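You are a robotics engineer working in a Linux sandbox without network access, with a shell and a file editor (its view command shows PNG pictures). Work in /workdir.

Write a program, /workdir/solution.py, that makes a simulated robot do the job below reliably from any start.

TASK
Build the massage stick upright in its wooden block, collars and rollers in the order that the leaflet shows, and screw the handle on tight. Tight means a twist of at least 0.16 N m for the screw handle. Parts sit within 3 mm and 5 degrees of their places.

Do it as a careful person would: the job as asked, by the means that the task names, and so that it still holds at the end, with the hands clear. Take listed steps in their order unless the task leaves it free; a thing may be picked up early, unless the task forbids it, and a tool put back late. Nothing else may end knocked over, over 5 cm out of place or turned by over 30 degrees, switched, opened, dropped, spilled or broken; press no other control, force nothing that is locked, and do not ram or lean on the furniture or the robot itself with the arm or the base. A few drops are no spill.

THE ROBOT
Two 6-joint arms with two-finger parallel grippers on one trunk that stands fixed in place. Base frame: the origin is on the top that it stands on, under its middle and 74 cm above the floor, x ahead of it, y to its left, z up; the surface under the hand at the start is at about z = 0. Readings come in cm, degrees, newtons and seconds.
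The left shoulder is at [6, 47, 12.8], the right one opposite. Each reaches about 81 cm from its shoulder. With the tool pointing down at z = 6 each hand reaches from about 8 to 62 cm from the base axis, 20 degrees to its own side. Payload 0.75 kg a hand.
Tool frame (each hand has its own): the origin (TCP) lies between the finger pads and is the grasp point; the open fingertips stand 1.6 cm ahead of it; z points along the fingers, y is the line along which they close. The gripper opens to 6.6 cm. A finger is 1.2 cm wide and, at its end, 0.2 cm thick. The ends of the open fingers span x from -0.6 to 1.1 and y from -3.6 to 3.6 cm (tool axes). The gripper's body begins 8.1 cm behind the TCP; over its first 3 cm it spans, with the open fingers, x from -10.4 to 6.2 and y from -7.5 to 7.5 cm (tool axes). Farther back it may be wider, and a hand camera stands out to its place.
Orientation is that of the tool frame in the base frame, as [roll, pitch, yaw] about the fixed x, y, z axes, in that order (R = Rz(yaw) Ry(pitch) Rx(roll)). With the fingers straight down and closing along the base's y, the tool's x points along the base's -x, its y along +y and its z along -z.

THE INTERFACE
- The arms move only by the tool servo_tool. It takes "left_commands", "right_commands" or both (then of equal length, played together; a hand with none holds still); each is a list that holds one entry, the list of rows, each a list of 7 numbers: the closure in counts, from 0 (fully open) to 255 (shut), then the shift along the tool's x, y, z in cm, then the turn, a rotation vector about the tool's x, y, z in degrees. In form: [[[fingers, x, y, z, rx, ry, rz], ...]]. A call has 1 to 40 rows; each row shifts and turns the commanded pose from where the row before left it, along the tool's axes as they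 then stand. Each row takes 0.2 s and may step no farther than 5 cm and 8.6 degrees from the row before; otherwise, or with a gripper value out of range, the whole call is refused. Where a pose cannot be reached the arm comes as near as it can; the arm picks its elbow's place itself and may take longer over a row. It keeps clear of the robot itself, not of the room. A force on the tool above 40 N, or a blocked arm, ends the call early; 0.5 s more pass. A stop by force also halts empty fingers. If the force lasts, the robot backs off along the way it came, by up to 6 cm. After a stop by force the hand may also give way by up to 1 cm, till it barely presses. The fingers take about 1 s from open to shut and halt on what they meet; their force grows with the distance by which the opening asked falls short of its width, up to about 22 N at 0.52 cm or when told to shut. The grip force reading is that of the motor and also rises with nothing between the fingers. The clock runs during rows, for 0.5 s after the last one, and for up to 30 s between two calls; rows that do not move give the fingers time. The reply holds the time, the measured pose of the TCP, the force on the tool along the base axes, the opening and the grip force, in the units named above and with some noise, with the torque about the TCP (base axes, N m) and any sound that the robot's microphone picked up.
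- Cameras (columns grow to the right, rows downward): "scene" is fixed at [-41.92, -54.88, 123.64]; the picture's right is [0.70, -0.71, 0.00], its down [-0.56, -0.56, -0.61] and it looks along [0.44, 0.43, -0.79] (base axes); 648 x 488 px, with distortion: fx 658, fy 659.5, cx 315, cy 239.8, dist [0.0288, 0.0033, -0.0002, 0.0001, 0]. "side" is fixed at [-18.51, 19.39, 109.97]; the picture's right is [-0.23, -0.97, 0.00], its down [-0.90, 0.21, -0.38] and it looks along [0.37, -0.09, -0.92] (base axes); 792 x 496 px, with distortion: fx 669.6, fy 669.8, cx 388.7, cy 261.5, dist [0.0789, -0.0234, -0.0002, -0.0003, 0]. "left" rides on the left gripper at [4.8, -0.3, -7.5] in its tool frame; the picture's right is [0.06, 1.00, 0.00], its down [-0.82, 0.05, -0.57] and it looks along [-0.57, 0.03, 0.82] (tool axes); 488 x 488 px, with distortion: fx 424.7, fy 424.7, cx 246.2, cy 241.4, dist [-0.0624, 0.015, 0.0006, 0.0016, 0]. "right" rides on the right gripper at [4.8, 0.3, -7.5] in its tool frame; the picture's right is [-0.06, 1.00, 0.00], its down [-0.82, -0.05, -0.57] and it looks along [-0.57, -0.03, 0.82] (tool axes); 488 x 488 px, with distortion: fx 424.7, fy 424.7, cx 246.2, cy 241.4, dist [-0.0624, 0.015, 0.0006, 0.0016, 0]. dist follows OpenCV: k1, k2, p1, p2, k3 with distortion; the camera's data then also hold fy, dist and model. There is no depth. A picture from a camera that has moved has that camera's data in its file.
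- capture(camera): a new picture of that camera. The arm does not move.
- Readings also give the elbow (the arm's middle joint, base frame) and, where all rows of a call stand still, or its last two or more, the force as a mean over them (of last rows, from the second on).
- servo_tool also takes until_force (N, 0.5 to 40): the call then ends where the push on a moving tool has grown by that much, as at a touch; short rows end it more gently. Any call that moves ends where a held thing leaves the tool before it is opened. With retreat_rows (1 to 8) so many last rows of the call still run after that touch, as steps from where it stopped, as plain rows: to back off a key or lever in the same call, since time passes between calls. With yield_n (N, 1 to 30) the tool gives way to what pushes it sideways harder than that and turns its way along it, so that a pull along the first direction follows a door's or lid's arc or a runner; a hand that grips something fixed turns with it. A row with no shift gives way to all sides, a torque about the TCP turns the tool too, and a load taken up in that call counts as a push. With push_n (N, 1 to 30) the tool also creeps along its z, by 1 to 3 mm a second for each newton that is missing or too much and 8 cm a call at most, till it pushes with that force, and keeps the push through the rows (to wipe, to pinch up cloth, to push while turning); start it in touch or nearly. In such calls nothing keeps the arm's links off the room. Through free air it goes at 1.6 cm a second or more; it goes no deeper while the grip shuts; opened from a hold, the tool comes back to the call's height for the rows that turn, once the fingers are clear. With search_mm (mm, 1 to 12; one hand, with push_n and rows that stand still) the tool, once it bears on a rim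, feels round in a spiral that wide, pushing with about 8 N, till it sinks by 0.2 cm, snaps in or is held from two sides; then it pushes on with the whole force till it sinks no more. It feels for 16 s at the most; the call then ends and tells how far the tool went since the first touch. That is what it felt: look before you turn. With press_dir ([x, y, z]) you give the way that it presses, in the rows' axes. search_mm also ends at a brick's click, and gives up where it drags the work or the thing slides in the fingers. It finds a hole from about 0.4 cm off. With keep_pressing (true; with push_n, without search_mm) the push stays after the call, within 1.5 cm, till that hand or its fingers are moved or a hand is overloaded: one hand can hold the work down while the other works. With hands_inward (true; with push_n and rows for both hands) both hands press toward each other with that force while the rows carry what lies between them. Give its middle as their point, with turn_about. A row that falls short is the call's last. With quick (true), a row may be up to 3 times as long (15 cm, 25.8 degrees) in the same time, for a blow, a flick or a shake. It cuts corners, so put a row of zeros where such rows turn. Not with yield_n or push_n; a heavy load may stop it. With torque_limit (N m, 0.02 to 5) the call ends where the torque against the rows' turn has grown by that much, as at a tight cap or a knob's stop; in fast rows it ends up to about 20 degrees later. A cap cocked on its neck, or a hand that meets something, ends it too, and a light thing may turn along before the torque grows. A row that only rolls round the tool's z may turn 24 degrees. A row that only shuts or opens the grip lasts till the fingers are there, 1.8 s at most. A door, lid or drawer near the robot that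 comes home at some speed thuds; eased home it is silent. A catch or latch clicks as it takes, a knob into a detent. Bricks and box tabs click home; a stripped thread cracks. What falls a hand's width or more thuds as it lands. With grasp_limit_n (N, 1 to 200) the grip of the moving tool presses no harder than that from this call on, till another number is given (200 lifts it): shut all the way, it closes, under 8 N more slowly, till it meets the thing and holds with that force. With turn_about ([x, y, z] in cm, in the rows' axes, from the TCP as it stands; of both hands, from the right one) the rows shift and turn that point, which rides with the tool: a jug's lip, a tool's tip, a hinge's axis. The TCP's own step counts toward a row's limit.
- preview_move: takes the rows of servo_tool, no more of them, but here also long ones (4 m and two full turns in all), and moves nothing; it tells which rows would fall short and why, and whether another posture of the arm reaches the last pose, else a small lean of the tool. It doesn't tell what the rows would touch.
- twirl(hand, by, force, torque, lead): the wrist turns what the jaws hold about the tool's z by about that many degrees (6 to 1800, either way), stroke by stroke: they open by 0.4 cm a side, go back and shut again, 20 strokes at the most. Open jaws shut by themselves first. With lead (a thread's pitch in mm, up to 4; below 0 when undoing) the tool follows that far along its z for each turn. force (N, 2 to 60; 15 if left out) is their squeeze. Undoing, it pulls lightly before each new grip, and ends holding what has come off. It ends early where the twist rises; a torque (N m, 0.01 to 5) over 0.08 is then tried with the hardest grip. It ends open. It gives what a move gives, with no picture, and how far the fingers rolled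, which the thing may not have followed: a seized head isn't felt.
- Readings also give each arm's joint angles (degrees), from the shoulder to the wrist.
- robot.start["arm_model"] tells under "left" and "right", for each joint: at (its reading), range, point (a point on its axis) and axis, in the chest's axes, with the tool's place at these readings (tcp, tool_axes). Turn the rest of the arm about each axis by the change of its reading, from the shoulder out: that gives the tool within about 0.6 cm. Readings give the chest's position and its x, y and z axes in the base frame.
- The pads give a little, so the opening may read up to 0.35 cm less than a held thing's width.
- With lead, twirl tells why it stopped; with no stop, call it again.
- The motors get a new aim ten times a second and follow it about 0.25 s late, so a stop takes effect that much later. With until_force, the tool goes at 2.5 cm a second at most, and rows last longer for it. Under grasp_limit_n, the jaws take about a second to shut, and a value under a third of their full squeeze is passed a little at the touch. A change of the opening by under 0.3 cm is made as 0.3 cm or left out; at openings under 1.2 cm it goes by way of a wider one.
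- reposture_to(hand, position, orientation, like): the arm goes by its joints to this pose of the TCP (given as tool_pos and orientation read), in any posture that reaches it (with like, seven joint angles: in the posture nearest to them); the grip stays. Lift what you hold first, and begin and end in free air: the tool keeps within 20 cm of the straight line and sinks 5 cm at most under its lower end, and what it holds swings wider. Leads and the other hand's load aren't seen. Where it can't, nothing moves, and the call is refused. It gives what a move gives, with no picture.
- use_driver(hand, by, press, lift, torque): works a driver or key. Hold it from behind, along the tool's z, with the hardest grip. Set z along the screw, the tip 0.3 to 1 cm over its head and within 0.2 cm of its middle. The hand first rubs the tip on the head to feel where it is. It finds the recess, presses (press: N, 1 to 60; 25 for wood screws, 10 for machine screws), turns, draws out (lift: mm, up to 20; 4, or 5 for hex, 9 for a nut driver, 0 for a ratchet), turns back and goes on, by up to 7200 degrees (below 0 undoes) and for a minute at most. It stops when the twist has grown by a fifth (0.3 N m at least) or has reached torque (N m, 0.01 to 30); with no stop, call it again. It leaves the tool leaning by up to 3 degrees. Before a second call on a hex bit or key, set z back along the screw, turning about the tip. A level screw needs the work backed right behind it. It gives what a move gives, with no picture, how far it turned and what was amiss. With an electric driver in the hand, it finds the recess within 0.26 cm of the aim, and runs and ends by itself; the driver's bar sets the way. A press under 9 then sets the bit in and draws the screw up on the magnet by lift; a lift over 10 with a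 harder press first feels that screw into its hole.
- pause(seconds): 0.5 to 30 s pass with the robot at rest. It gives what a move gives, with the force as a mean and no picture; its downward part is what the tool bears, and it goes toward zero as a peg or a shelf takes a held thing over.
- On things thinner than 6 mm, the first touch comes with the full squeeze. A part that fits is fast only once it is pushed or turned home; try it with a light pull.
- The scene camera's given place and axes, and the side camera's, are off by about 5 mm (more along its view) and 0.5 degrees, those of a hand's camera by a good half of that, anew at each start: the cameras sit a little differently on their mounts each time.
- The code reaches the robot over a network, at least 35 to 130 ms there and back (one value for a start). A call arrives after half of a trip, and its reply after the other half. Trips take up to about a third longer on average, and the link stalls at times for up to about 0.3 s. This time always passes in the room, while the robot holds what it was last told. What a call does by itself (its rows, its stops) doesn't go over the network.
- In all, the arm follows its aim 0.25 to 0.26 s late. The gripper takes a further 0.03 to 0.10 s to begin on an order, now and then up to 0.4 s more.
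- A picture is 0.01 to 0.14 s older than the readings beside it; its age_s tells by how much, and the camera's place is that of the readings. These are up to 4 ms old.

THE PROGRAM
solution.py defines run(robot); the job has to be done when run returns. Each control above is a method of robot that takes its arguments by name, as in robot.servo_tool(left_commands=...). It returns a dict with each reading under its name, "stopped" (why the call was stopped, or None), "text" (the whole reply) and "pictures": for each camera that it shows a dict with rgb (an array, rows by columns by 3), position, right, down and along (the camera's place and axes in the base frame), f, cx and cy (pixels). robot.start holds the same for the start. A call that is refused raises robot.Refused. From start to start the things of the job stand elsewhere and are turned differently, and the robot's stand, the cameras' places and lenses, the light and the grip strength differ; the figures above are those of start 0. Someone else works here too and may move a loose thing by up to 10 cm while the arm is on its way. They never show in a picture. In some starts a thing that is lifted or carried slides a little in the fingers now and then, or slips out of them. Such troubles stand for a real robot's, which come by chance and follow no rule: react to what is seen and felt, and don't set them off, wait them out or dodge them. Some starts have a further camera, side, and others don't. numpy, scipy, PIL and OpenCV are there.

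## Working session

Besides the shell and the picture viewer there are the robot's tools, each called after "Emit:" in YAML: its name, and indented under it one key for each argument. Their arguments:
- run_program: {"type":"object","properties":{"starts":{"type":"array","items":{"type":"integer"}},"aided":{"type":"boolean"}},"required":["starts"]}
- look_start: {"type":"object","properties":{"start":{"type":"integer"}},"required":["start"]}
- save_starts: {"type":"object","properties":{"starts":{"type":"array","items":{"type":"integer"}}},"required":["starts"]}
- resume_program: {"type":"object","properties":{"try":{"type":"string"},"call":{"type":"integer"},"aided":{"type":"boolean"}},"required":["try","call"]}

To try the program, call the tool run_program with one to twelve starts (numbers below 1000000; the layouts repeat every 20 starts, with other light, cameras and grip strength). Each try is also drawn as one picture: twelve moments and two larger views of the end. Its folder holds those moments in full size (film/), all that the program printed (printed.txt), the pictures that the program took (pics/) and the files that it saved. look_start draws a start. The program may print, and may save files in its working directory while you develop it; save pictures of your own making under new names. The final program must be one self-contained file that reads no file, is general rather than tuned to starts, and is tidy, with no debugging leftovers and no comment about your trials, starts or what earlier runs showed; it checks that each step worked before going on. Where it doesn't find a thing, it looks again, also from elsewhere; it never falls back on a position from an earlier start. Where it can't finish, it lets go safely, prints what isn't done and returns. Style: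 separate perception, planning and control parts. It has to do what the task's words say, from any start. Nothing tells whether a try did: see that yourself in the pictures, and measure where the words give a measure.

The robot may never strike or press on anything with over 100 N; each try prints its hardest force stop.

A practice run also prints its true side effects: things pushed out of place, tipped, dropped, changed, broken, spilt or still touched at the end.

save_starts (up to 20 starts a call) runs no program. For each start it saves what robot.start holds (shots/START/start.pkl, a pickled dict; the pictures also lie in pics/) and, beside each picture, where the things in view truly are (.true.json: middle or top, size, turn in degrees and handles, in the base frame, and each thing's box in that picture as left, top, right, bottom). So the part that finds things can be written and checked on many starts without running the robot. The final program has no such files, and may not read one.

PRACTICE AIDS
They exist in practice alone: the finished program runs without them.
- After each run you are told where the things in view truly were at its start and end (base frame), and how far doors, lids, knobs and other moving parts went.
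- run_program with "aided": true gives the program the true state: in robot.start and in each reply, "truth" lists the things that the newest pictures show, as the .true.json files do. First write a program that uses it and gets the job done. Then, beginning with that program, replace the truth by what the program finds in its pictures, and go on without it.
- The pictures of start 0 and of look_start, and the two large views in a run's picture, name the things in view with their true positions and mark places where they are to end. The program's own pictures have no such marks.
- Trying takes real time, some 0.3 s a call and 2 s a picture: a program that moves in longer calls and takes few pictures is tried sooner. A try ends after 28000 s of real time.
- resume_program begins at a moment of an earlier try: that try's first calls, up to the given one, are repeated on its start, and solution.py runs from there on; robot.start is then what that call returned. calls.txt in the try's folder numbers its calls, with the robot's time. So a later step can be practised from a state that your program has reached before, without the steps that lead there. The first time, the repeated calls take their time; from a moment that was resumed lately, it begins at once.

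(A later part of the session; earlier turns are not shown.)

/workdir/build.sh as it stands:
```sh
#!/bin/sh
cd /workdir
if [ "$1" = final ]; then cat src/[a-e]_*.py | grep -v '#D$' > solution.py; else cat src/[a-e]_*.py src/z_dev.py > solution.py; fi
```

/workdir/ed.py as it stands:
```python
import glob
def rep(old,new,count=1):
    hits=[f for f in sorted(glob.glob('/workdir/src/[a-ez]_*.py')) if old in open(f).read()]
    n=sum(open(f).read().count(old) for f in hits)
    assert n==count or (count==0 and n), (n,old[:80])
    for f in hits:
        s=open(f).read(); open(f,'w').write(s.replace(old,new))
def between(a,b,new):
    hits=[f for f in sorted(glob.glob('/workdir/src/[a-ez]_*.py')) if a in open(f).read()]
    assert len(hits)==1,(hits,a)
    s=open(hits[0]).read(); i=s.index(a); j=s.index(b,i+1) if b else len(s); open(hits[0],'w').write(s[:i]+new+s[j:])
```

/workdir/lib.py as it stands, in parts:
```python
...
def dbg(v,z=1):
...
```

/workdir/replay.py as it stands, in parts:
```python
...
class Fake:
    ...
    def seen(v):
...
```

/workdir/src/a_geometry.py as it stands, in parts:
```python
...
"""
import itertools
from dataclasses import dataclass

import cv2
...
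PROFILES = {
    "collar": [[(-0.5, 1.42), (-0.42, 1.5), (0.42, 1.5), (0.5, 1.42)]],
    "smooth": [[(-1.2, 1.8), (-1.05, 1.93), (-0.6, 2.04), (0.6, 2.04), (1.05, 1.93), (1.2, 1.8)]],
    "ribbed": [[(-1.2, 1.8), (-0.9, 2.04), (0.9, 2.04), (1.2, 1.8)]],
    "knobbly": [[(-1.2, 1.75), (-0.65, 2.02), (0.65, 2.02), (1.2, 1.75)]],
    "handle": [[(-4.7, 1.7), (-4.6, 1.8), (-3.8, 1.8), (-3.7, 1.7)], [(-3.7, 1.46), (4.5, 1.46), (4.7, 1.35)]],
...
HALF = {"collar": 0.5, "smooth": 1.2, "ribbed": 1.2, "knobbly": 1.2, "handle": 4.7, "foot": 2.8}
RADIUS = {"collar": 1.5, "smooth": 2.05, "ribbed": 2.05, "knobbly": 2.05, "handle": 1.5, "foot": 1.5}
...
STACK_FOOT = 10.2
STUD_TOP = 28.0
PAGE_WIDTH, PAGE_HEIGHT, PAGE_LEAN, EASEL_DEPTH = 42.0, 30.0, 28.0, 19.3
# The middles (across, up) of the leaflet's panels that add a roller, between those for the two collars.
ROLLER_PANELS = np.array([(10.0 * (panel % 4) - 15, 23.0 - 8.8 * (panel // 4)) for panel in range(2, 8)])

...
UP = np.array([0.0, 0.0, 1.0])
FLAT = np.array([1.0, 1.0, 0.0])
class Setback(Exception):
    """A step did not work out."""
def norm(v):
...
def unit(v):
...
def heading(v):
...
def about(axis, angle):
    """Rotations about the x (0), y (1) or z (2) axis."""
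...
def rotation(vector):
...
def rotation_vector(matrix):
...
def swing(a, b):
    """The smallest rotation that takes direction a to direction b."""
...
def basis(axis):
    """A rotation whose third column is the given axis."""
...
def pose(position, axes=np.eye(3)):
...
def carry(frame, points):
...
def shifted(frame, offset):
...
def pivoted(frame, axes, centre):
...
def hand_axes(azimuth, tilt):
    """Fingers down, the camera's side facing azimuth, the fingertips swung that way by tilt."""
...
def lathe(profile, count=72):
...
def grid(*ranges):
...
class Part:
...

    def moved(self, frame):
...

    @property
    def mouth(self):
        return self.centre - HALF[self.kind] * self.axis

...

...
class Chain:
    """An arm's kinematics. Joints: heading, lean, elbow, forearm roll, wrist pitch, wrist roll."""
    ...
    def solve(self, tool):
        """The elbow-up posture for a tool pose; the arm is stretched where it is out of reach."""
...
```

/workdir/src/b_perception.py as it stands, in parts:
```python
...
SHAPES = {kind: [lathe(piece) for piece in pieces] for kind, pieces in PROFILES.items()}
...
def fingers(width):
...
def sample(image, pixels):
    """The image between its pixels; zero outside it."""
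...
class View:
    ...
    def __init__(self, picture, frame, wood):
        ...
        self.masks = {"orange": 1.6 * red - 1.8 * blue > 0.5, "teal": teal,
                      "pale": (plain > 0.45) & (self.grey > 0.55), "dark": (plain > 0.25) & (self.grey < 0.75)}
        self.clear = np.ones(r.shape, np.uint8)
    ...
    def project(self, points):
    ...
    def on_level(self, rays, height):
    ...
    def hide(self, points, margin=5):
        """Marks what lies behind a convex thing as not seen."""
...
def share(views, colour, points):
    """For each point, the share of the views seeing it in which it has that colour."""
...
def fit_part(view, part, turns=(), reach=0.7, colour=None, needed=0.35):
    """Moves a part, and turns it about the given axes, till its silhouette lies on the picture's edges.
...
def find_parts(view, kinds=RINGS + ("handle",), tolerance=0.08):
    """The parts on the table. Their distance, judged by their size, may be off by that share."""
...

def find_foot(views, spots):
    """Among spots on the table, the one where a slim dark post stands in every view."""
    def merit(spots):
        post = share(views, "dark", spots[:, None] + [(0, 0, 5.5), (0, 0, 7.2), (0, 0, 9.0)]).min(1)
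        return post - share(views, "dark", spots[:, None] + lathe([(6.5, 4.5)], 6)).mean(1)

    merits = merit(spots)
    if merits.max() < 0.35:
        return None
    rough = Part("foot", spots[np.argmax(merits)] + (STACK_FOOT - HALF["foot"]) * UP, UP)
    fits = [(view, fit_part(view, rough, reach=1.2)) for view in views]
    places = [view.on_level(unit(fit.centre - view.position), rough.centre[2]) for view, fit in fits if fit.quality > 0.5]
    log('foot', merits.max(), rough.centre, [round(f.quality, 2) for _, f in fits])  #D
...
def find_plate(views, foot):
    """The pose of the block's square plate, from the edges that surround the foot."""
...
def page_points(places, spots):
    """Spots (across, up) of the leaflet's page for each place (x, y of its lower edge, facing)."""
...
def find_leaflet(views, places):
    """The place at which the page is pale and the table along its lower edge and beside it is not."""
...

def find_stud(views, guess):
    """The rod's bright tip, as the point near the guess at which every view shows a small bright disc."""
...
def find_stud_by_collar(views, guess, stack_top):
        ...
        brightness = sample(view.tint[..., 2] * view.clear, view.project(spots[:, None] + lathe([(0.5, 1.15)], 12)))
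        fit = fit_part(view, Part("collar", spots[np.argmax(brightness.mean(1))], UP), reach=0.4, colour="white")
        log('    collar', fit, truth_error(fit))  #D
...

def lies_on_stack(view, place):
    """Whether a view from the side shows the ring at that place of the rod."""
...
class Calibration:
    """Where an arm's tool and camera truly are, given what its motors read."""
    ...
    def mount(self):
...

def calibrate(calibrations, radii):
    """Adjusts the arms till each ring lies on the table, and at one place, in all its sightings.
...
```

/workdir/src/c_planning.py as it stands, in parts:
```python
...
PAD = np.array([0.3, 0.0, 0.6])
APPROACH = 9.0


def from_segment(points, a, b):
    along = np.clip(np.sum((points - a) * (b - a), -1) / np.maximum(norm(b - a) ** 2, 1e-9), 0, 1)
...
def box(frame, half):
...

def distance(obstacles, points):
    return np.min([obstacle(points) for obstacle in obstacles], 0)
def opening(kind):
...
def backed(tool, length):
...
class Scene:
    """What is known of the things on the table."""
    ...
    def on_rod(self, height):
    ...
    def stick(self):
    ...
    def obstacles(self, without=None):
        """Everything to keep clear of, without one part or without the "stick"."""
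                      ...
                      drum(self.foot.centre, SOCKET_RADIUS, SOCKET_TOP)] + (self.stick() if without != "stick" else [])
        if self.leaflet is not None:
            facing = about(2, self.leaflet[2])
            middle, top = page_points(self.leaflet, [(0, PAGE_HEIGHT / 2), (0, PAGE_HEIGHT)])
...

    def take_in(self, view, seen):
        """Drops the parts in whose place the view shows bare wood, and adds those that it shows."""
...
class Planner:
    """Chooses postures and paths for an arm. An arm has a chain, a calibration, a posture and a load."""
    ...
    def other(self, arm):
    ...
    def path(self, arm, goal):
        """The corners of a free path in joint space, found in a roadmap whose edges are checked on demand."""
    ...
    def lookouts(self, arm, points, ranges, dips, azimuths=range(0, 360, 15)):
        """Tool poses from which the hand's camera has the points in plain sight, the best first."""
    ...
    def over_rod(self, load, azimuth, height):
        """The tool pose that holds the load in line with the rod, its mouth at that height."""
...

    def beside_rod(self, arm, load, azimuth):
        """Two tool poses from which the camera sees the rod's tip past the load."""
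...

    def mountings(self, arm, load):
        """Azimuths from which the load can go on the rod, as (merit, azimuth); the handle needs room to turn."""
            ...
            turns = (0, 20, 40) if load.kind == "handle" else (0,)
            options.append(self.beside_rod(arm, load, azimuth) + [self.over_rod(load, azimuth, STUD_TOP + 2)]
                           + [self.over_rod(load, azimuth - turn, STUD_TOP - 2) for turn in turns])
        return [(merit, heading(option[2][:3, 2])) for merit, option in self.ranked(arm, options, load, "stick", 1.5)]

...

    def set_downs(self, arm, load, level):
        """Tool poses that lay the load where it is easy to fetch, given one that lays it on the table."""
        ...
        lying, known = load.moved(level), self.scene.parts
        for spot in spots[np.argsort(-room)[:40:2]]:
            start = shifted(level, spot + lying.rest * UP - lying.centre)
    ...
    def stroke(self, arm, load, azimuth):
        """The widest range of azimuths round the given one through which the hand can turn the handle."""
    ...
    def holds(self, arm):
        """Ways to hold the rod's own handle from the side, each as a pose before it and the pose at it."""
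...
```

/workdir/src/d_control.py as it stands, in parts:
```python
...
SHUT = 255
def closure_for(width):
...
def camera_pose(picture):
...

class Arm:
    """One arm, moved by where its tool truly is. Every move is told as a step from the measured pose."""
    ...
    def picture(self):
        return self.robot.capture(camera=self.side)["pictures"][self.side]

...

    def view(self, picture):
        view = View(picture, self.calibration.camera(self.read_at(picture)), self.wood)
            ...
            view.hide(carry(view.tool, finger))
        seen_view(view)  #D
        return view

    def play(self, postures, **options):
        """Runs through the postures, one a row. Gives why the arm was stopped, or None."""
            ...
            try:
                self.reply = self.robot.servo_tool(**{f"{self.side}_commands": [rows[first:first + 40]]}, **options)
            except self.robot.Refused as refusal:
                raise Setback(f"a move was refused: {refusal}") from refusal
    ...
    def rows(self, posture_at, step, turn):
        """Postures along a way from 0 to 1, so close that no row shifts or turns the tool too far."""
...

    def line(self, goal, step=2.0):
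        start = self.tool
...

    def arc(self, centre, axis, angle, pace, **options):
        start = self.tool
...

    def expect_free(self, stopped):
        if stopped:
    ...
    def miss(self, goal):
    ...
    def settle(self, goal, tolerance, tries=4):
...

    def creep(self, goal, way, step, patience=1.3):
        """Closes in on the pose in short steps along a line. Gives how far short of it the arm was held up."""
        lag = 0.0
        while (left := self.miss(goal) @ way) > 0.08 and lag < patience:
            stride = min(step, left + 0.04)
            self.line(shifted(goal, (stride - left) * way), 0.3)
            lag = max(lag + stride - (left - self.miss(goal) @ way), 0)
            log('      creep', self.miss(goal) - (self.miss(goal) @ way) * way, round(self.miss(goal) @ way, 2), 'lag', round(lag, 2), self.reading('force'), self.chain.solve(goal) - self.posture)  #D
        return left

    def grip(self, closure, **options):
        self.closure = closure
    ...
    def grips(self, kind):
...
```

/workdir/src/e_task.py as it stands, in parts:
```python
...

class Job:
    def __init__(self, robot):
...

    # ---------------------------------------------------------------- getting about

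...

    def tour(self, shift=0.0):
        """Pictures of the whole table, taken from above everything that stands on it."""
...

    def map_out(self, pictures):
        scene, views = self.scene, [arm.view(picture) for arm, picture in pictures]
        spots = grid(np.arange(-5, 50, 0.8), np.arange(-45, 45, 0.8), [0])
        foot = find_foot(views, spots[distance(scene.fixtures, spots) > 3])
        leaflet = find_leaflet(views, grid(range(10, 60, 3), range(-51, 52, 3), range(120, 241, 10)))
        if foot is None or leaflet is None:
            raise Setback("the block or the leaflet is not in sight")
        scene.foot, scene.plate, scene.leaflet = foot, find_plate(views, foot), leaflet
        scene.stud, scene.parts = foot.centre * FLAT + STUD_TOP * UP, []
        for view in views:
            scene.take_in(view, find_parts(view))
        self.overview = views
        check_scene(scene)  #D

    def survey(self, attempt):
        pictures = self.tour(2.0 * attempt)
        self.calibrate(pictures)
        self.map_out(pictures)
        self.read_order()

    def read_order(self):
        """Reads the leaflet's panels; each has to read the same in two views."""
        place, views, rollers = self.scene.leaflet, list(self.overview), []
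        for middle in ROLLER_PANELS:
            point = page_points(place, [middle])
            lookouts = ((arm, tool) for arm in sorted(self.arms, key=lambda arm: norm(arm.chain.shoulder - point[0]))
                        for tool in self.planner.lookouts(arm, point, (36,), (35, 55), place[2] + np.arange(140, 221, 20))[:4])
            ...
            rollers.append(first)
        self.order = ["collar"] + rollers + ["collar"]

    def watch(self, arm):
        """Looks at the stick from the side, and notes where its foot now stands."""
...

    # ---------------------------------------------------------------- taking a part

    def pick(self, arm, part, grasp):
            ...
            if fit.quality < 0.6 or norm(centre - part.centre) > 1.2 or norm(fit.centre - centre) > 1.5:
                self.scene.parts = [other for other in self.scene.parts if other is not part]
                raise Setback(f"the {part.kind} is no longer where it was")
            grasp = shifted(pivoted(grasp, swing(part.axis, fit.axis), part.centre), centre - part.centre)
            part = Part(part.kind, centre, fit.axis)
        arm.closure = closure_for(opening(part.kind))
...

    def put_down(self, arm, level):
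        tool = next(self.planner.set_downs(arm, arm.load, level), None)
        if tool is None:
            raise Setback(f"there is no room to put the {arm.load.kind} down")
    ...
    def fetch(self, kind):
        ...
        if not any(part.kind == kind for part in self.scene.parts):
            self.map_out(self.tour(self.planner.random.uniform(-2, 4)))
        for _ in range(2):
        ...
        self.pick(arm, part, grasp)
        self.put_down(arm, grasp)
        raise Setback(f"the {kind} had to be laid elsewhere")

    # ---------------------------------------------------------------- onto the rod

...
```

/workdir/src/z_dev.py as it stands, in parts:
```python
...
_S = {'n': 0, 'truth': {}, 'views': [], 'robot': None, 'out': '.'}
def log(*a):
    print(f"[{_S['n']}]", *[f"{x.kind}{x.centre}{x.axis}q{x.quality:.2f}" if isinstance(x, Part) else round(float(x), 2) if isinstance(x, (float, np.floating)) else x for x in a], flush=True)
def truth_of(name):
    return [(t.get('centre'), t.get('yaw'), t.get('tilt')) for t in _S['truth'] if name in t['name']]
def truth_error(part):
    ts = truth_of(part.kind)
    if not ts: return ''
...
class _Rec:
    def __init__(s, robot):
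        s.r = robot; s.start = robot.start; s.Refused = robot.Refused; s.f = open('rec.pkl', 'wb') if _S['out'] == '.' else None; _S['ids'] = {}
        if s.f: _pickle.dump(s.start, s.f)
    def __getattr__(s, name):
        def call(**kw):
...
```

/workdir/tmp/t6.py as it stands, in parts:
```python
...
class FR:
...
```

```bash
cd /workdir && cp -r src tmp/src_v1 && cat > tmp/e1.py <<'EOF'
import sys; sys.path.insert(0,'/workdir')
from ed import *
rep('''STUD_TOP = 28.0
''','''STUD_TOP = 28.0
# The handle's mouth over the last collar when it is set on the stud and when it is home; the turn in between.
GAP_SEATED, GAP_HOME, THREAD = 0.9, 0.2, 2200.0
''')
between('def find_stud(views','def lies_on_stack','''def find_stud(view, guess):
    """The rod's tip, which shows from straight above as concentric edges."""
    offsets = 0.025 * grid(*[np.arange(-96, 97)] * 2, [0]).reshape(193, 193, 3)
    pixels = view.project(guess + offsets)
    across, along = np.gradient(sample(np.log(view.tint), pixels), 0.025, axis=(0, 1))
    slope = np.sum((across + 1j * along) ** 2, -1) * sample(view.clear, pixels)
    slope /= np.abs(slope) + 4.0
    spokes = offsets[72:-72, 72:-72] @ [1, 1j, 0]
    rims = sum(np.exp(-((np.abs(spokes) - radius) / 0.045) ** 2) for radius in (0.3, 0.4, 0.49))
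    kernel = rims / rims.sum() * np.exp(2j * np.angle(spokes))
    merit = sum(cv2.filter2D(part(slope).copy(), -1, part(kernel).copy()) for part in (np.real, np.imag))
    merit *= norm(offsets) < 1.8
    stud = guess + offsets.reshape(-1, 3)[np.argmax(merit)]
    log('    stud', stud, stud - guess, merit.max())  #D
    view.dbg.append((view.project(stud[None]), view.project(stud + lathe([(0, 0.7)], 24))))  #D
    return stud if merit.max() > 0.25 else None


def find_stud_by_collar(view, guess, stack_top):
    """The rod's tip, from the white collar that lies round it on the full stack."""
    drop = (STUD_TOP - stack_top + HALF["collar"]) * UP
    spots = guess - drop + grid(*[np.arange(-2, 2.1, 0.25)] * 2, [0])
    brightness = sample(view.tint[..., 2] * view.clear, view.project(spots[:, None] + lathe([(0.5, 1.15)], 12)))
    fit = fit_part(view, Part("collar", spots[np.argmax(brightness.mean(1))], UP), reach=0.4, colour="white")
    log('    collar', fit, truth_error(fit))  #D
    if fit.quality < 0.6 or abs(fit.centre[2] + drop[2] - STUD_TOP) > 1.2:
        return None
    return view.on_level(unit(fit.centre - view.position), STUD_TOP - drop[2]) + drop


def handle_gap(view, top):
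    """The height of the handle's mouth over the collar whose upper face is at top; None without a handle."""
    heights = np.arange(-2.2, 3.0, 0.025)
    fronts = about(2, np.linspace(-40, 40, 9)) @ unit((view.position - top) * FLAT)

    def edge(image, radius, low, high):
        profile = sample(image, view.project(top + radius * fronts[:, None] + heights[:, None] * UP)).mean(0)
        rise = (profile[8:] - profile[:-8]) * (heights[4:-4] > low) * (heights[4:-4] < high)
        view.dbg.append((view.project(top + radius * fronts + heights[4 + np.argmax(rise)] * UP), np.zeros((0, 2))))  #D
        return heights[4 + np.argmax(rise)]

    if share([view], "dark", top + grid([0], [0], np.arange(3, 9))).mean() < 0.5:
        return None
    collar = edge(np.log(view.tint[..., 2]), RADIUS["collar"], -2.0, 0.0) + 2 * HALF["collar"]
    return edge(-np.minimum(view.grey, 0.8), PROFILES["handle"][0][1][1], collar - 0.3, collar + 2.2) - collar


''')
rep('''        fit = fit_part(view, Part("collar", spots''','''XX''',0) if False else None
rep('''def find_foot(views, spots):
    """Among spots on the table, the one where a slim dark post stands in every view."""''','''def find_foot(views, spots, stack_top):
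    """Among spots on the table, the one where a slim dark post stands in every view."""''')
rep("[(0, 0, 5.5), (0, 0, 7.2), (0, 0, 9.0)]).min(1)","grid([0], [0], heights)).min(1)")
rep('''    merits = merit(spots)
    if merits.max() < 0.35:''','''    stacked = stack_top > STACK_FOOT
    heights = (4.8, 6.2) if stacked else (5.5, 7.2, 9.0)
    merits = merit(spots)
    if merits.max() < 0.35:''')
rep('''    fits = [(view, fit_part(view, rough, reach=1.2)) for view in views]
''','''    for view in views if stacked else []:
        view.hide(rough.centre * FLAT + lathe([(STACK_FOOT, 2.3), (stack_top, 2.3)], 12))
    fits = [(view, fit_part(view, rough, reach=1.2)) for view in views]
''')
rep('''"pale": (plain > 0.45) & (self.grey > 0.55), "dark"''','''"pale": (plain > 0.45) & (self.grey > 0.55), "dark"''')
between('    def beside_rod','    def mountings','''    def above_stud(self, arm, azimuth):
        """The tool pose in which the camera looks straight down the rod, past any load."""
        axes = hand_axes(azimuth, 55)
        return pose(self.scene.stud + 14.5 * UP - axes @ arm.calibration.mount[:3, 3], axes)

''')
rep('''            options.append(self.beside_rod(arm, load, azimuth) + [self.over_rod(load, azimuth, STUD_TOP + 2)]
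''','''            options.append([self.above_stud(arm, azimuth), self.over_rod(load, azimuth, STUD_TOP + 3)]
''')
rep("heading(option[2][:3, 2])","heading(option[0][:3, 2])")
between('    def set_downs','        for spot in spots[np.argsort(-room)','''    def set_downs(self, arm, load):
        """Tool poses that lay the load on the table where it is easy to fetch."""
        spots = grid(np.arange(8, 38, 3), np.arange(-30, 31, 3), [0])
        room = np.minimum(distance(self.scene.obstacles(), spots), 9) - 0.04 * norm(spots - [24, 0, 0])
        hanging = load.moved(pose(np.zeros(3), hand_axes(0, 0)))
        axis = unit(hanging.axis * (UP if hanging.upright else FLAT))
        level = pose(np.zeros(3), swing(hanging.axis, axis) @ hand_axes(0, 0))
        lying, known = load.moved(level), self.scene.parts
''')
# control
between('class Arm:','    @property\n    def measured','''class Link:
    """The robot and its newest readings."""

    def __init__(self, robot):
        self.robot, self.reply = robot, robot.start

    def move(self, **arguments):
        try:
            self.reply = self.robot.servo_tool(**arguments)
        except self.robot.Refused as refusal:
            raise Setback(f"a move was refused: {refusal}") from refusal
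        return self.reply["stopped"]


class Arm:
    """One arm, moved by where its tool truly is. Every move is told as a step from the measured pose."""

    def __init__(self, link, side):
        self.link, self.side = link, side
        self.chain = Chain(link.reply["arm_model"][side], link.reply["chest position"])
        self.calibration = Calibration(self.chain, np.linalg.inv(self.measured) @ camera_pose(self.picture()))
        self.closure, self.load, self.wood = 0, None, None

    def reading(self, name):
        return np.array(self.link.reply[f"{self.side}_{name}"], float)

''')
rep("self.robot.capture(","self.link.robot.capture(")
between('''            try:
                self.reply = self.robot.servo_tool(**{f''','        return None','''            if stopped := self.link.move(**{f"{self.side}_commands": [rows[first:first + 40]]}, **options):
                return stopped
''')
between('    def arc(','    def expect_free','''    def arc(self, goal, centre, pace, **options):
        """Swings to the pose round an upright axis through the centre."""
        start = self.tool
        turn = rotation_vector(goal[:3, :3] @ start[:3, :3].T)
        drift = goal[:3, 3] - pivoted(start, rotation(turn), centre)[:3, 3]
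        return self.play(self.rows(
            lambda t: self.chain.solve(shifted(pivoted(start, rotation(t * turn), centre), t * drift)), 2.0, pace), **options)

''')
between('    def creep(','    def grip(','''    def creep(self, goal, way, step, patience=1.3):
        """Closes in on the pose in short steps along a line. Gives how far short of it the arm was held up."""
        lag, stopped = 0.0, None
        while (left := self.miss(goal) @ way) > 0.08 and lag < patience and not stopped:
            stride, aside = min(step, left + 0.04), self.miss(goal) - left * way
            stopped = self.play(self.straight(shifted(goal, (stride - left) * way - 0.35 * aside), 0.3))
            lag = max(lag + stride - (left - self.miss(goal) @ way), 0)
            log('      creep', self.miss(goal) - (self.miss(goal) @ way) * way, round(self.miss(goal) @ way, 2), 'lag', round(lag, 2), self.reading('force'))  #D
        return left

''')
between('    def line(','    def arc(','''    def straight(self, goal, step):
        start = self.tool
        shift, turn = goal[:3, 3] - start[:3, 3], rotation_vector(goal[:3, :3] @ start[:3, :3].T)
        return self.rows(lambda t: self.chain.solve(pose(start[:3, 3] + t * shift, rotation(t * turn) @ start[:3, :3])),
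                         step, 6.0)

    def line(self, goal):
        self.expect_free(self.play(self.straight(goal, 2.0)))

''')
# task
between('class Job:','    # ---------------------------------------------------------------- getting about','''# Twists in N m, as both wrists feel them: the handle begins to bear, is tight if that lasts, is surely tight.
BEARING, LASTING, TIGHT = 0.13, 0.21, 0.3


class Job:
    """The steps of the job. Each one names the step to go on with as soon as it cannot be repeated."""

    def __init__(self, robot):
        link = Link(robot)
        self.arms = [Arm(link, side) for side in ("left", "right")]
        self.scene = Scene([arm.chain.shoulder for arm in self.arms])
        self.planner = Planner(self.scene, self.arms)
        self.step, self.arm = self.survey, self.arms[0]
        self.overview, self.order, self.failed_grasps = [], [], []
        self.tours = self.line_ups = self.azimuth = 0
        self.threaded = self.tight = False
        self.idle_torques = []

    @property
    def helper(self):
        return self.planner.other(self.arm)

    @property
    def missing(self):
        return self.order[len(self.scene.stack):]

''')
between('    def tour(','    def calibrate','''    def tour(self):
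        """Pictures of the whole table, taken from above everything on it, from other places each time."""
        pictures, shift = [], (0, 3, -2, 6)[self.tours % 4]
        self.tours += 1
        for arm in self.arms:
            self.park(self.planner.other(arm))
            side = -np.sign(arm.chain.shoulder[1])
            for x, y, azimuth, tilt in SURVEY:
                height = SURVEY_HEIGHT + 2 * bool(arm.load)
                self.travel(arm, pose([x + shift, side * y, height], hand_axes(side * (azimuth + 3 * shift), tilt)))
                pictures.append((arm, arm.picture()))
        return pictures

''')
between('    def map_out(','    def read_order','''    def map_out(self, pictures):
        scene, views = self.scene, [arm.view(picture) for arm, picture in pictures]
        leaflet = find_leaflet(views, grid(range(10, 60, 3), range(-51, 52, 3), range(120, 241, 10)))
        if leaflet is None:
            raise Setback("the leaflet is not in sight")
        spots = grid(np.arange(-5, 50, 0.8), np.arange(-45, 45, 0.8), [0])
        foot = find_foot(views, spots[distance(scene.fixtures + easel(leaflet), spots) > 3], scene.stack_top)
        if foot is None:
            raise Setback("the block is not in sight")
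        scene.foot, scene.plate, scene.leaflet = foot, find_plate(views, foot), leaflet
        scene.stud, scene.parts = foot.centre * FLAT + STUD_TOP * UP, []
        for view in views:
            scene.take_in(view, find_parts(view))
        self.overview = views
        check_scene(scene)  #D

    def survey(self):
        for arm in self.arms:
            arm.rise(SURVEY_HEIGHT)
        pictures = self.tour()
        self.calibrate(pictures)
        self.map_out(pictures)
        self.read_order()
        self.step = self.thread

''')
rep('''["collar"] + rollers + ["collar"]''','''["collar"] + rollers + ["collar", "handle"]''')
between('''        if self.leaflet is not None:
            facing''','    def take_in','''        return found + (easel(self.leaflet) if self.leaflet is not None else [])

''')
rep('''def distance(obstacles''','''def easel(place):
    facing = about(2, place[2])
    middle, top = page_points(place, [(0, PAGE_HEIGHT / 2), (0, PAGE_HEIGHT)])
    return [box(pose(middle, facing @ about(1, -PAGE_LEAN)), (0.6, PAGE_WIDTH / 2, PAGE_HEIGHT / 2)),
            box(pose(place * FLAT - EASEL_DEPTH / 2 * facing[:, 0], facing), (EASEL_DEPTH / 2, PAGE_WIDTH / 2, 0.6)),
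            box(pose(top * FLAT - 2 * facing[:, 0], facing), (3.0, PAGE_WIDTH / 2, top[2]))]


def distance(obstacles''')
between('    def watch(','    # ---------------------------------------------------------------- taking a part','''    def watch(self, arm, point, length, dip):
        """Views of a point from up to three sides, each taken only when it is asked for."""
        away, eyes = heading(point - arm.chain.shoulder), []
        for tool in self.planner.lookouts(arm, [point], (length,), (dip,), away + np.arange(-80, 81, 10)):
            eye = carry(tool, arm.calibration.mount[:3, 3])
            if len(eyes) < 3 and all(norm(eye - other) > 5 for other in eyes):
                eyes.append(eye)
                self.travel(arm, tool)
                yield self.look(arm)

''')
rep('''        seen_view(view)  #D
''','''        if self.load and past_load:
            load = self.load.moved(view.tool)
            view.hide(carry(pose(load.centre, basis(load.axis)), np.vstack(SHAPES[load.kind])))
        seen_view(view)  #D
''')
rep("    def view(self, picture):","    def view(self, picture, past_load=True):")
rep('''                self.scene.parts = [other for other in self.scene.parts if other is not part]
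                raise Setback(f"the {part.kind} is no longer where it was")
''','''                self.scene.parts = [other for other in self.scene.parts if other is not part]
                next(self.watch(arm, part.centre, 38, 75), None)
                raise Setback(f"the {part.kind} is no longer where it was")
''')
between('    def put_down(','        if tool is None','''    def put_down(self, arm):
        tool = next(self.planner.set_downs(arm, arm.load), None)
''')
rep("self.put_down(arm, grasp)","self.put_down(arm)")
rep("self.map_out(self.tour(self.planner.random.uniform(-2, 4)))","self.map_out(self.tour())")
between('    # ---------------------------------------------------------------- onto the rod',None,'''    def take_next(self):
        """Gets the next part into a hand. One that has failed to go on a few times is taken afresh."""
        if self.helper.load:
            self.put_down(self.helper)
        if self.arm.load and (self.line_ups >= 3 or not self.planner.mountings(self.arm, self.arm.load)):
            self.put_down(self.arm)
        if not self.arm.load:
            self.arm, self.line_ups = self.fetch(self.missing[0]), 0

    # ---------------------------------------------------------------- the rings

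    def check_load(self, picture):
        """Measures where the load sits in the fingers."""
        arm, view = self.arm, self.arm.view(picture, past_load=False)
        load = arm.load.moved(view.tool)
        fit = fit_part(view, load, basis(load.axis).T[:2] if load.kind == "handle" else ())
        log('    load', fit.moved(np.linalg.inv(view.tool)), 'was', arm.load.centre, truth_error(fit))  #D
        if fit.quality < 0.5 or not arm.grips(load.kind):
            raise Setback(f"the {load.kind} does not sit well in the fingers")
        arm.load = fit.moved(np.linalg.inv(view.tool))

    def sight_stud(self):
        """Looks straight down the rod and notes where its tip is."""
        arm, scene = self.arm, self.scene
        self.travel(arm, self.planner.above_stud(arm, self.azimuth))
        for _ in range(3):
            arm.settle(self.planner.above_stud(arm, self.azimuth), 0.6)
            picture = arm.picture()
            self.check_load(picture)
            view = arm.view(picture)
            stud = find_stud(view, scene.stud)
            if arm.load.kind == "handle":  #D
                log('    by collar', find_stud_by_collar(view, scene.stud, scene.stack_top))  #D
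            if stud is None:
                break
            lean = (stud - scene.foot.centre) * FLAT
            shift = unit(lean) * max(norm(lean) - 0.7, 0)
            scene.stud, scene.foot, scene.plate = stud, scene.foot.moved(pose(shift)), shifted(scene.plate, shift)
            if norm((stud - view.position) * FLAT) < 0.7:
                return
        self.map_out(self.tour())
        raise Setback("the rod's tip is not in sight")

    def line_up(self):
        """Brings the load just over the rod's tip, from above, so that the joints lag as they will lower down."""
        arm, planner = self.arm, self.planner
        mountings = planner.mountings(arm, arm.load)
        if not mountings:
            raise Setback("the rod is out of reach")
        self.azimuth = mountings[3 * self.line_ups % len(mountings)][1]
        self.line_ups += 1
        self.sight_stud()
        arm.settle(planner.over_rod(arm.load, self.azimuth, STUD_TOP + 3.0), 0.6)
        arm.creep(planner.over_rod(arm.load, self.azimuth, STUD_TOP + 1.4), -UP, 0.5, 2.0)
        self.check_load(arm.picture())
        arm.creep(planner.over_rod(arm.load, self.azimuth, STUD_TOP + 0.6), -UP, 0.3)
        goal = planner.over_rod(arm.load, self.azimuth, max(arm.load.moved(arm.tool).mouth[2], STUD_TOP + 0.4))
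        arm.settle(goal, 0.1 if arm.load.kind == "handle" else 0.18, 8)

    def thread(self):
        """Lowers the next ring over the rod's tip and lets it slide down."""
        self.take_next()
        arm, scene, kind = self.arm, self.scene, self.missing[0]
        self.threaded = False
        try:
            self.line_up()
            height = max(scene.stack_top + 0.5, STUD_TOP - 4)
            height += arm.creep(self.planner.over_rod(arm.load, self.azimuth, height), -scene.rod_axis, 0.5)
            if height > STUD_TOP - 0.9:
                arm.settle(shifted(arm.tool, 3 * UP), 0.5)
                raise Setback(f"the {kind} did not go onto the rod")
            self.threaded = arm.grips(kind)
        except Setback:
            if arm.grips(kind):
                raise
        self.step = self.confirm
        self.release(arm)

    def confirm(self):
        """Checks that the ring that left the hand lies on the stack, or at least went down the rod and nowhere else."""
        scene, kind = self.scene, self.missing[0]
        calibrate([arm.calibration for arm in self.arms], (1.0,))
        place = Part(kind, scene.on_rod(scene.stack_top + HALF[kind]), scene.rod_axis)
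        if not any(lies_on_stack(view, place) for view in self.watch(self.arm, place.centre, 28, 40)):
            self.map_out(self.tour())
            if not self.threaded or [part.kind for part in scene.parts].count(kind) >= self.missing.count(kind):
                self.step = self.thread
                raise Setback(f"the {kind} is not on the rod")
        scene.stack.append(kind)
        log('ON', kind)  #D
        self.step = self.seat_handle if self.missing == ["handle"] else self.thread

    # ---------------------------------------------------------------- the handle

    def measure_gap(self):
        """The gap under the handle as the helping hand sees it, or None if there is no handle on the rod."""
        top = self.scene.on_rod(STACK_FOOT + sum(2 * HALF[kind] for kind in self.order[:-1]))
        gaps = (handle_gap(view, top) for view in self.watch(self.helper, top + UP, 22, 20))
        return next((gap for gap in gaps if gap is not None), None)

    def hold_rod(self):
        helper = self.helper
        for before, at in self.planner.holds(helper)[:1]:
            self.travel(helper, before)
            helper.settle(before, 0.5)
            view = helper.view(helper.picture())  #D
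            log('    foot', fit_part(view, self.scene.foot), self.scene.foot)  #D
            helper.creep(at, at[:3, 2], 1.2, 2.0)
            helper.grip(SHUT)
        if not helper.grips("foot"):
            raise Setback("the rod could not be held")

    def seat_handle(self):
        """Sets the handle on the stud and starts its thread."""
        self.take_next()
        arm, scene, planner = self.arm, self.scene, self.planner
        self.line_up()
        log('   over', truth_of('screw handle'), truth_of('rod'))  #D
        arm.creep(planner.over_rod(arm.load, self.azimuth, STUD_TOP - 1.5), -scene.rod_axis, 0.25, 0.7)
        handle = arm.load.moved(arm.tool)
        log('   SEATED?', handle.mouth, truth_of('screw handle'), truth_of('rod'))  #D
        try:
            gap = self.measure_gap()
            log('   GAP', gap, truth_of('screw handle'), truth_of('rod'))  #D
            if gap is None or gap > GAP_SEATED + 0.27:
                raise Setback("the handle did not go onto the stud")
        except Setback:
            arm.settle(shifted(arm.tool, 3 * UP), 0.5)
            raise
        scene.stack.append("handle")
        load, arm.load, self.step = arm.load, None, self.screw
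        last = planner.stroke(arm, load, self.azimuth)[1]
        arm.arc(planner.over_rod(load, last, handle.mouth[2]), handle.mouth, 4.0)
        self.hold_rod()
        self.idle_torques.append(self.torques())
        self.release(arm)

    def torques(self):
        """What each of the two wrists feels against the screwing."""
        return np.array([self.arm.reading("wrist_torque")[2], -self.helper.reading("wrist_torque")[2]])

    def twist(self):
        """The twist between the hands, beyond what their wrists feel while the handle runs freely."""
        torques = self.torques()
        twist = np.min(torques - np.median(self.idle_torques or [torques], 0))
        if twist < BEARING:
            self.idle_torques.append(torques)
        log('      twist', torques, twist, self.arm.reading('force'), self.arm.reading('grip_width'), self.helper.reading('grip_width'))  #D
        return twist

    def regrip(self, load, tool):
        """Takes the handle on the rod, near that pose. Gives the handle as it was seen."""
        arm = self.arm
        arm.settle(tool, 0.6)
        view, expected = arm.view(arm.picture()), load.moved(tool)
        handle = fit_part(view, expected, basis(UP).T[:2])
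        log('    regrip', handle, handle.centre - expected.centre, truth_of('screw handle'), truth_of('rod'), truth_of('block'))  #D
        if handle.quality < 0.6 or norm(handle.centre - expected.centre) > 1.5:
            handle = expected
        arm.settle(shifted(tool, handle.centre - expected.centre), 0.25, 2)
        arm.grip(SHUT)
        if not (arm.grips("handle") and self.helper.grips("foot")):
            raise Setback("a hand has lost the stick")
        return handle

    def screw(self):
        """Turns the handle stroke by stroke against the helping hand, in small steps once it bears."""
        arm, planner, load = self.arm, self.planner, TURNING_GRIP
        self.step, self.tight = self.inspect, False
        if not self.helper.grips("foot"):
            self.hold_rod()
        first, last = planner.stroke(arm, load, self.azimuth)
        log('STROKE', first, last)  #D
        mouth, twists, small_steps, turned = self.scene.on_rod(STUD_TOP - 0.6), [0.0], 0, 0.0
        self.travel(arm, backed(planner.over_rod(load, first, mouth[2]), APPROACH))
        while turned < 1.6 * THREAD and not self.tight:
            mouth = self.regrip(load, planner.over_rod(load, first, mouth[2])).mouth
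            azimuth = first
            while azimuth > last + 4 and not self.tight:
                aim = azimuth - 2.5 if small_steps else last
                bears = arm.arc(planner.over_rod(load, aim, mouth[2]), mouth, 4.0, torque_limit=LASTING)
                twists.append(self.twist())
                self.tight = twists[-1] > TIGHT or min(twists[-4:]) > LASTING
                small_steps = 6 if bears or twists[-1] > BEARING else max(small_steps - 1, 0)
                reached = aim + (heading(arm.tool[:3, 2]) - aim + 180) % 360 - 180
                turned, azimuth = turned + max(azimuth - reached, 10), reached
                if turned > 1.6 * THREAD:
                    break
            arm.grip(closure_for(opening("handle")))
            if not self.tight:
                arm.expect_free(arm.arc(planner.over_rod(load, first, mouth[2]), mouth, 8.0))
        log('TURNED', turned, self.tight)  #D
        self.release(arm)
        self.release(self.helper)

    def inspect(self):
        """Checks that the handle is tight and all the way down."""
        gap = self.measure_gap()
        log('GAP', gap, truth_of('screw handle'), truth_of('rod'))  #D
        if gap is None:
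            self.scene.stack.pop()
            self.step = self.seat_handle
            raise Setback("the handle has come off")
        if not self.tight or gap > GAP_HOME + 0.35:
            self.step = self.screw
            raise Setback("the handle is not screwed home")
        self.step = None

    # ---------------------------------------------------------------- the whole

    def free_hands(self):
        """Opens a hand that has lost its load, and takes the hands off the stick."""
        for arm in (self.arm, self.helper):
            if arm.load and not arm.grips(arm.load.kind):
                arm.load = None
                arm.grip(0)
            elif arm.closure and not arm.load:
                self.release(arm)

    def build(self):
        setbacks = {}
        while self.step:
            try:
                self.step()
            except Setback as setback:
                log('SETBACK', setback)  #D
                stage = len(self.missing)
                setbacks[stage] = setbacks.get(stage, 0) + 1
                if setbacks[stage] > (9 if self.order else 3):
                    raise
                with suppress(Setback):
                    self.free_hands()

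    def withdraw(self):
        """Lays down what the hands still hold and takes them clear."""
        with suppress(Setback):
            self.free_hands()
        for arm in self.arms:
            with suppress(Setback):
                if arm.load:
                    self.put_down(arm)
                self.park(arm)


def run(robot):
    job = Job(robot)
    try:
        job.build()
        print("The stick is built and its handle is tight.")
    except Setback as setback:
        print(f"Not done: {setback}. On the rod: {', '.join(job.scene.stack) or 'nothing'}. The handle is not tight.")
    job.withdraw()
''')
rep("import itertools\n","import itertools\nfrom contextlib import suppress\n")
rep('''APPROACH = 9.0
''','''APPROACH = 9.0
# The handle in the frame of the hand that turns it.
TURNING_GRIP = Part("handle", PAD + hand_axes(0, 60)[2], hand_axes(0, 60)[2])
''')
between('def log(*a):','def truth_of','''def log(*a):
    s = ' '.join([f"[{_S['n']}]"] + [f"{x.kind}{x.centre}{x.axis}q{x.quality:.2f}" if isinstance(x, Part) else f'{x:.2f}' if isinstance(x, (float, np.floating)) else str(x) for x in a])
    if _S.get('file'): _S['file'].write(s + '\\n'); _S['file'].flush()
    if not _S.get('file') or (str(a[0]).strip()[:3].isupper() and a[0] != 'ON' and 'thud' not in s): print(s[:200], flush=True)
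''')
rep("        if s.f: _pickle.dump(s.start, s.f)\n","        if s.f: _pickle.dump(s.start, s.f); _S['file'] = open('log.txt', 'w')\n")
EOF
python3 tmp/e1.py && ./build.sh && python3 tmp/t6.py 2>&1 | tail -20
```

```text
[101.  -5.  93. -64.  82. -96.] [1.84]
[  83.    4.   65.   -9.   88. -159.] [6.85]
[ 58.  11.  67.  35.  65. 134.] [5.64]
[ 51.  26.  35.  23. 117. 101.] [6.29]
[ 74.   7.  65.  24.  83. 137.] [7.]
[ 54. -15.  84.  32. 112.  96.] [6.92]
[ 73.   8.  57.   9. 121.  57.] [6.65]
Traceback (most recent call last):
  File "/workdir/tmp/t6.py", line 26, in <module>
    for a in j.arms: a.rise(36)
                     ~~~~~~^^^^
  File "<string>", line 1067, in rise
  File "<string>", line 1060, in sweep
  File "/workdir/tmp/t6.py", line 9, in <lambda>
    Arm.play=lambda s,p,**k: put(s,p[-1])
                             ~~~^^^^^^^^^
  File "/workdir/tmp/t6.py", line 8, in put
    t=arm.chain.tool(q); arm.reply=dict(arm.reply); arm.reply[arm.side+'_tool_pos']=t[:3,3]; arm.reply[arm.side+'_orientation']=Rotation.from_matrix(t[:3,:3]).as_euler('xyz',True)
                                        ^^^^^^^^^
AttributeError: 'Arm' object has no attribute 'reply'
```

```bash
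cd /workdir && sed -i 's/arm\.reply/arm.link.reply/g' tmp/t6.py && python3 tmp/t6.py 2>&1 | tail -20
```

```text
0 cr7.0 cl7.0 sr7.0 sr6.1 rl7.1 rr7.1 kl7.2 kr7.1 h NONE [ 13.9 -35.9   1.7] [[], [3.1]] 2.1
1 cl6.9 cl7.2 sr6.6 sl7.1 rl6.9 rr6.9 kl7.1 kr7.1 hr6.1 az 142 [158.  90.] hold 28 [-57.  46.  80. -55.  90. 132.] 2.2
2 cr7.0 cl6.4 sr6.1 sl7.1 rl7.0 rr7.1 kl7.1 kr7.0 hr6.8 az 142 [158.  90.] hold 24 [-57.  46.  80. -55.  90. 132.] 2.2
3 cr7.1 cl7.1 sr6.6 sl6.4 rl7.0 rl6.5 kl6.7 kr7.1 hr5.5 az 151 [171.  91.] hold 20 [-60.  53.  66. -56.  92. 125.] 2.1
4 cr7.1 cl7.1 sr4.9 sl7.1 rl6.8 rr7.0 kl6.8 kr6.3 hr6.8 az 132 [152.  92.] hold 24 [-53.  35. 101. -65.  75. 134.] 1.8
5 cr6.8 cl7.2 sr6.7 sl6.5 rl7.1 rr6.3 kl7.0 kr6.4 hr4.5 az 128 [144.  92.] hold 32 [-54.  40.  91. -52.  89. 138.] 2.0
6 cr5.6 cl6.0 sl6.2 sl7.1 rl6.6 rr6.9 kl6.4 kr6.7 hr5.1 az 128 [144.  92.] hold 25 [-109.   38.  108.   74.   83. -146.] 1.8
7 cr6.7 cl6.5 sr6.6 sl7.0 rl6.2 rr6.8 kl6.5 kr6.8 hr6.4 az 128 [144.  92.] hold 32 [-54.  40.  91. -52.  89. 138.] 1.8
8 cl6.8 cl6.7 sl7.0 sl6.3 rl6.7 rr6.7 kl6.4 kr6.7 hr6.1 az 128 [144.  92.] hold 29 [-54.  40.  91. -52.  89. 138.] 2.1
9 cl6.7 cl6.4 sr6.8 sl6.8 rl7.2 rl6.3 kl6.6 kr6.8 hr5.6 az 127 [143.  91.] hold 32 [-54.  40.  91. -52.  89. 138.] 2.0
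10 cr7.0 cl7.0 sl6.5 sl7.2 rl6.9 rl7.0 kl7.0 kr7.0 hr6.8 az 151 [171.  91.] hold 18 [-59.  43.  85. -67.  74. 125.] 2.1
11 cr6.3 cl7.2 sr6.4 sl7.0 rl7.1 rr6.7 kl7.1 kr6.8 hr5.1 az 127 [143.  91.] hold 32 [-52.  36.  99. -58.  82. 137.] 2.0
12 cr7.1 cl6.9 sr7.2 sl6.9 rl7.1 rr7.0 kl7.1 kr7.1 hr6.8 az 151 [171.  91.] hold 21 [-60.  53.  66. -56.  92. 125.] 2.3
13 cr6.7 cl7.0 sr6.9 sl7.2 rl7.1 rl6.8 kl6.9 kr6.8 hr5.4 az 127 [143.  91.] hold 36 [-50.  43.  98. -65.  91. 143.] 2.2
14 cr7.1 cl7.1 sr6.5 sl6.9 rl7.1 rr7.0 kl6.9 kr6.5 hr6.5 az 151 [171.  91.] hold 23 [-57.  53.  75. -70.  90. 131.] 2.3
15 cl7.1 cr6.1 sr7.1 sl6.9 rl6.0 rr6.3 kl7.1 kr7.1 hr5.7 az 151 [171.  91.] hold 19 [-60.  53.  67. -56.  92. 125.] 2.3
16 cr6.8 cl7.2 sr6.9 sl7.0 rl6.0 rl7.0 kl6.9 kr6.9 hl6.6 az -9 [  3. -69.] hold 18 [  65.   52.   68.   71.   64. -112.] 2.0
17 cl6.7 cl6.9 sr7.1 sl6.6 rl5.9 rr6.6 kl6.6 kr6.7 hr3.3 az 142 [158.  94.] hold 26 [-57.  46.  80. -55.  90. 132.] 2.2
18 cr6.9 cl6.3 sl6.3 sl6.7 rl7.1 rr6.7 kl7.1 kl6.2 hr6.4 az 128 [144.  92.] hold 25 [-109.   38.  108.   74.   83. -146.] 2.0
19 cr7.1 cl6.9 sr6.8 sl7.0 rl7.0 rr5.7 kl7.2 kr7.0 hr5.9 az 132 [152.  92.] hold 31 [-52.  45.  93. -67.  91. 140.] 1.9
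```

Emit:
run_program:
  starts: [3,8]
  aided: true

```text
start 3: the program ran to its end; ended at 829 s after 562 calls; force stops 0; side effects: none; picture: runs/015_start3/film.png
truly, at the start (base frame, cm): end collar middle [34.3, -25.6, 0.5], turned -76.0 degrees; knobbly roller middle [27.2, 9.1, 1.2], turned -162.0 degrees; smooth roller middle [11.5, -12.4, 1.2], turned 176.0 degrees; ribbed roller middle [10.3, 32.7, 1.2], turned 167.0 degrees; ribbed roller middle [18.9, 12.5, 1.2], turned -125.0 degrees; smooth roller middle [1.7, 10.1, 1.2], turned -14.0 degrees; knobbly roller middle [9.4, -24.5, 1.2], turned -17.0 degrees; end collar middle [27.4, 32.5, 0.5], turned -109.0 degrees; screw handle middle [21.6, -9.5, 1.7], turned -151.0 degrees; leaflet middle [46.3, 14.1, 13.3], turned -101.0 degrees; handled rod middle [13.5, 0.0, 14.6], turned -90.0 degrees
truly, at the end (base frame, cm): end collar middle [13.4, 0.0, 10.7], turned -117.0 degrees; knobbly roller middle [13.4, 0.0, 24.4], turned 161.0 degrees; smooth roller middle [13.4, 0.0, 14.8], turned 176.0 degrees; ribbed roller middle [13.4, 0.0, 17.2], turned 24.0 degrees; ribbed roller middle [13.4, 0.0, 19.6], turned -161.0 degrees; smooth roller middle [13.4, 0.1, 22.0], turned -20.0 degrees; knobbly roller middle [13.4, 0.0, 12.4], turned -98.0 degrees; end collar middle [13.4, 0.1, 26.1], turned 110.0 degrees; screw handle middle [13.4, 0.0, 31.5], turned -34.0 degrees; leaflet middle [46.3, 14.1, 13.3], turned -101.0 degrees
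[353]    SEATED? [12.91 -0.13 27.56] [([13.3, -0.3, 32.7], -46.0, 1)] [([13.5, 0.0, 14.6], -90.0, 0)]
[355]    GAP 1.20 [([13.3, -0.3, 32.7], -45.0, 1)] [([13.5, 0.0, 14.6], -90.0, 0)]
[356] SETBACK the handle did not go onto the stud
[376]    SEATED? [13.11 -0.04 27.2 ] [([13.5, -0.3, 32.2], -30.0, 0)] [([13.5, -0.2, 14.6], -90.0, 0)]
[378]    GAP 1.05 [([13.5, -0.3, 32.2], -30.0, 0)] [([13.5, -0.2, 14.6], -90.0, 0)]
[390] STROKE 171.30 87.30
[554] TURNED 2124.80 True
[560] GAP 0.12 [([13.4, 0.0, 31.5], -34.0, 0)] [([13.4, 0.0, 14.6], -99.0, 0)]
The stick is built and its handle is tight.
[562] END real 1902.58 cpu 31.94

start 8: the program ran to its end; ended at 1082 s after 701 calls; force stops 0; side effects: none; picture: runs/015_start8/film.png
truly, at the start (base frame, cm): end collar middle [11.7, 27.7, 0.5], turned -97.0 degrees; knobbly roller middle [-3.2, 8.7, 1.2], turned -164.0 degrees; smooth roller middle [25.5, 9.5, 1.2], turned -145.0 degrees; ribbed roller middle [-3.4, 17.1, 1.2], turned 148.0 degrees; ribbed roller middle [19.3, -2.0, 1.2], turned 81.0 degrees; smooth roller middle [5.4, 21.0, 1.2], turned -60.0 degrees; knobbly roller middle [5.6, -16.3, 1.2], turned -134.0 degrees; end collar middle [15.8, 33.2, 0.5], turned 62.0 degrees; screw handle middle [14.7, -17.1, 1.7], turned 129.0 degrees; handled rod middle [13.5, 10.0, 14.6], turned -90.0 degrees; leaflet middle [37.8, 41.1, 13.3], turned -86.0 degrees; wooden block middle [13.5, 10.0, 2.3], turned -90.0 degrees
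truly, at the end (base frame, cm): end collar middle [13.5, 10.0, 10.7], turned -165.0 degrees; knobbly roller middle [13.5, 10.0, 12.4], turned -163.0 degrees; smooth roller middle [13.4, 10.0, 14.8], turned -108.0 degrees; ribbed roller middle [13.4, 10.0, 17.2], turned 102.0 degrees; ribbed roller middle [13.5, 10.0, 19.6], turned 53.0 degrees; smooth roller middle [13.5, 10.0, 22.0], turned -84.0 degrees; knobbly roller middle [13.5, 10.0, 24.4], turned -80.0 degrees; end collar middle [13.5, 10.1, 26.1], turned -64.0 degrees; screw handle middle [13.5, 10.0, 31.5], turned -59.0 degrees; leaflet middle [37.8, 41.1, 13.3], turned -86.0 degrees; handled rod middle [13.5, 10.0, 14.6], turned -97.0 degrees; wooden block middle [13.5, 9.9, 2.3], turned -90.0 degrees
[60] SETBACK the leaflet could not be read
[417]    SEATED? [13.44 10.07 27.55] [([13.6, 10.0, 32.2], -52.0, 0)] [([13.5, 10.0, 14.6], -90.0, 0)]
[419]    GAP 1.02 [([13.6, 10.0, 32.2], -52.0, 0)] [([13.5, 10.0, 14.6], -90.0, 0)]
[433] STROKE 143.80 91.80
[680] STOPPED stopped in row 13 (right hand): the torque grew by the amount asked; the commanded pose is now the measured one
[681] STOPPED stopped in row 1 (right hand): the torque grew by the amount asked; the commanded pose is now the measured one
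[682] STOPPED stopped in row 1 (right hand): the torque grew by the amount asked; the commanded pose is now the measured one
[683] STOPPED stopped in row 1 (right hand): the torque grew by the amount asked; the commanded pose is now the measured one
[693] TURNED 2176.76 True
[699] GAP 0.15 [([13.5, 10.0, 31.5], -59.0, 0)] [([13.5, 10.0, 14.6], -97.0, 0)]
The stick is built and its handle is tight.
[701] END real 2611.65 cpu 47.96
```

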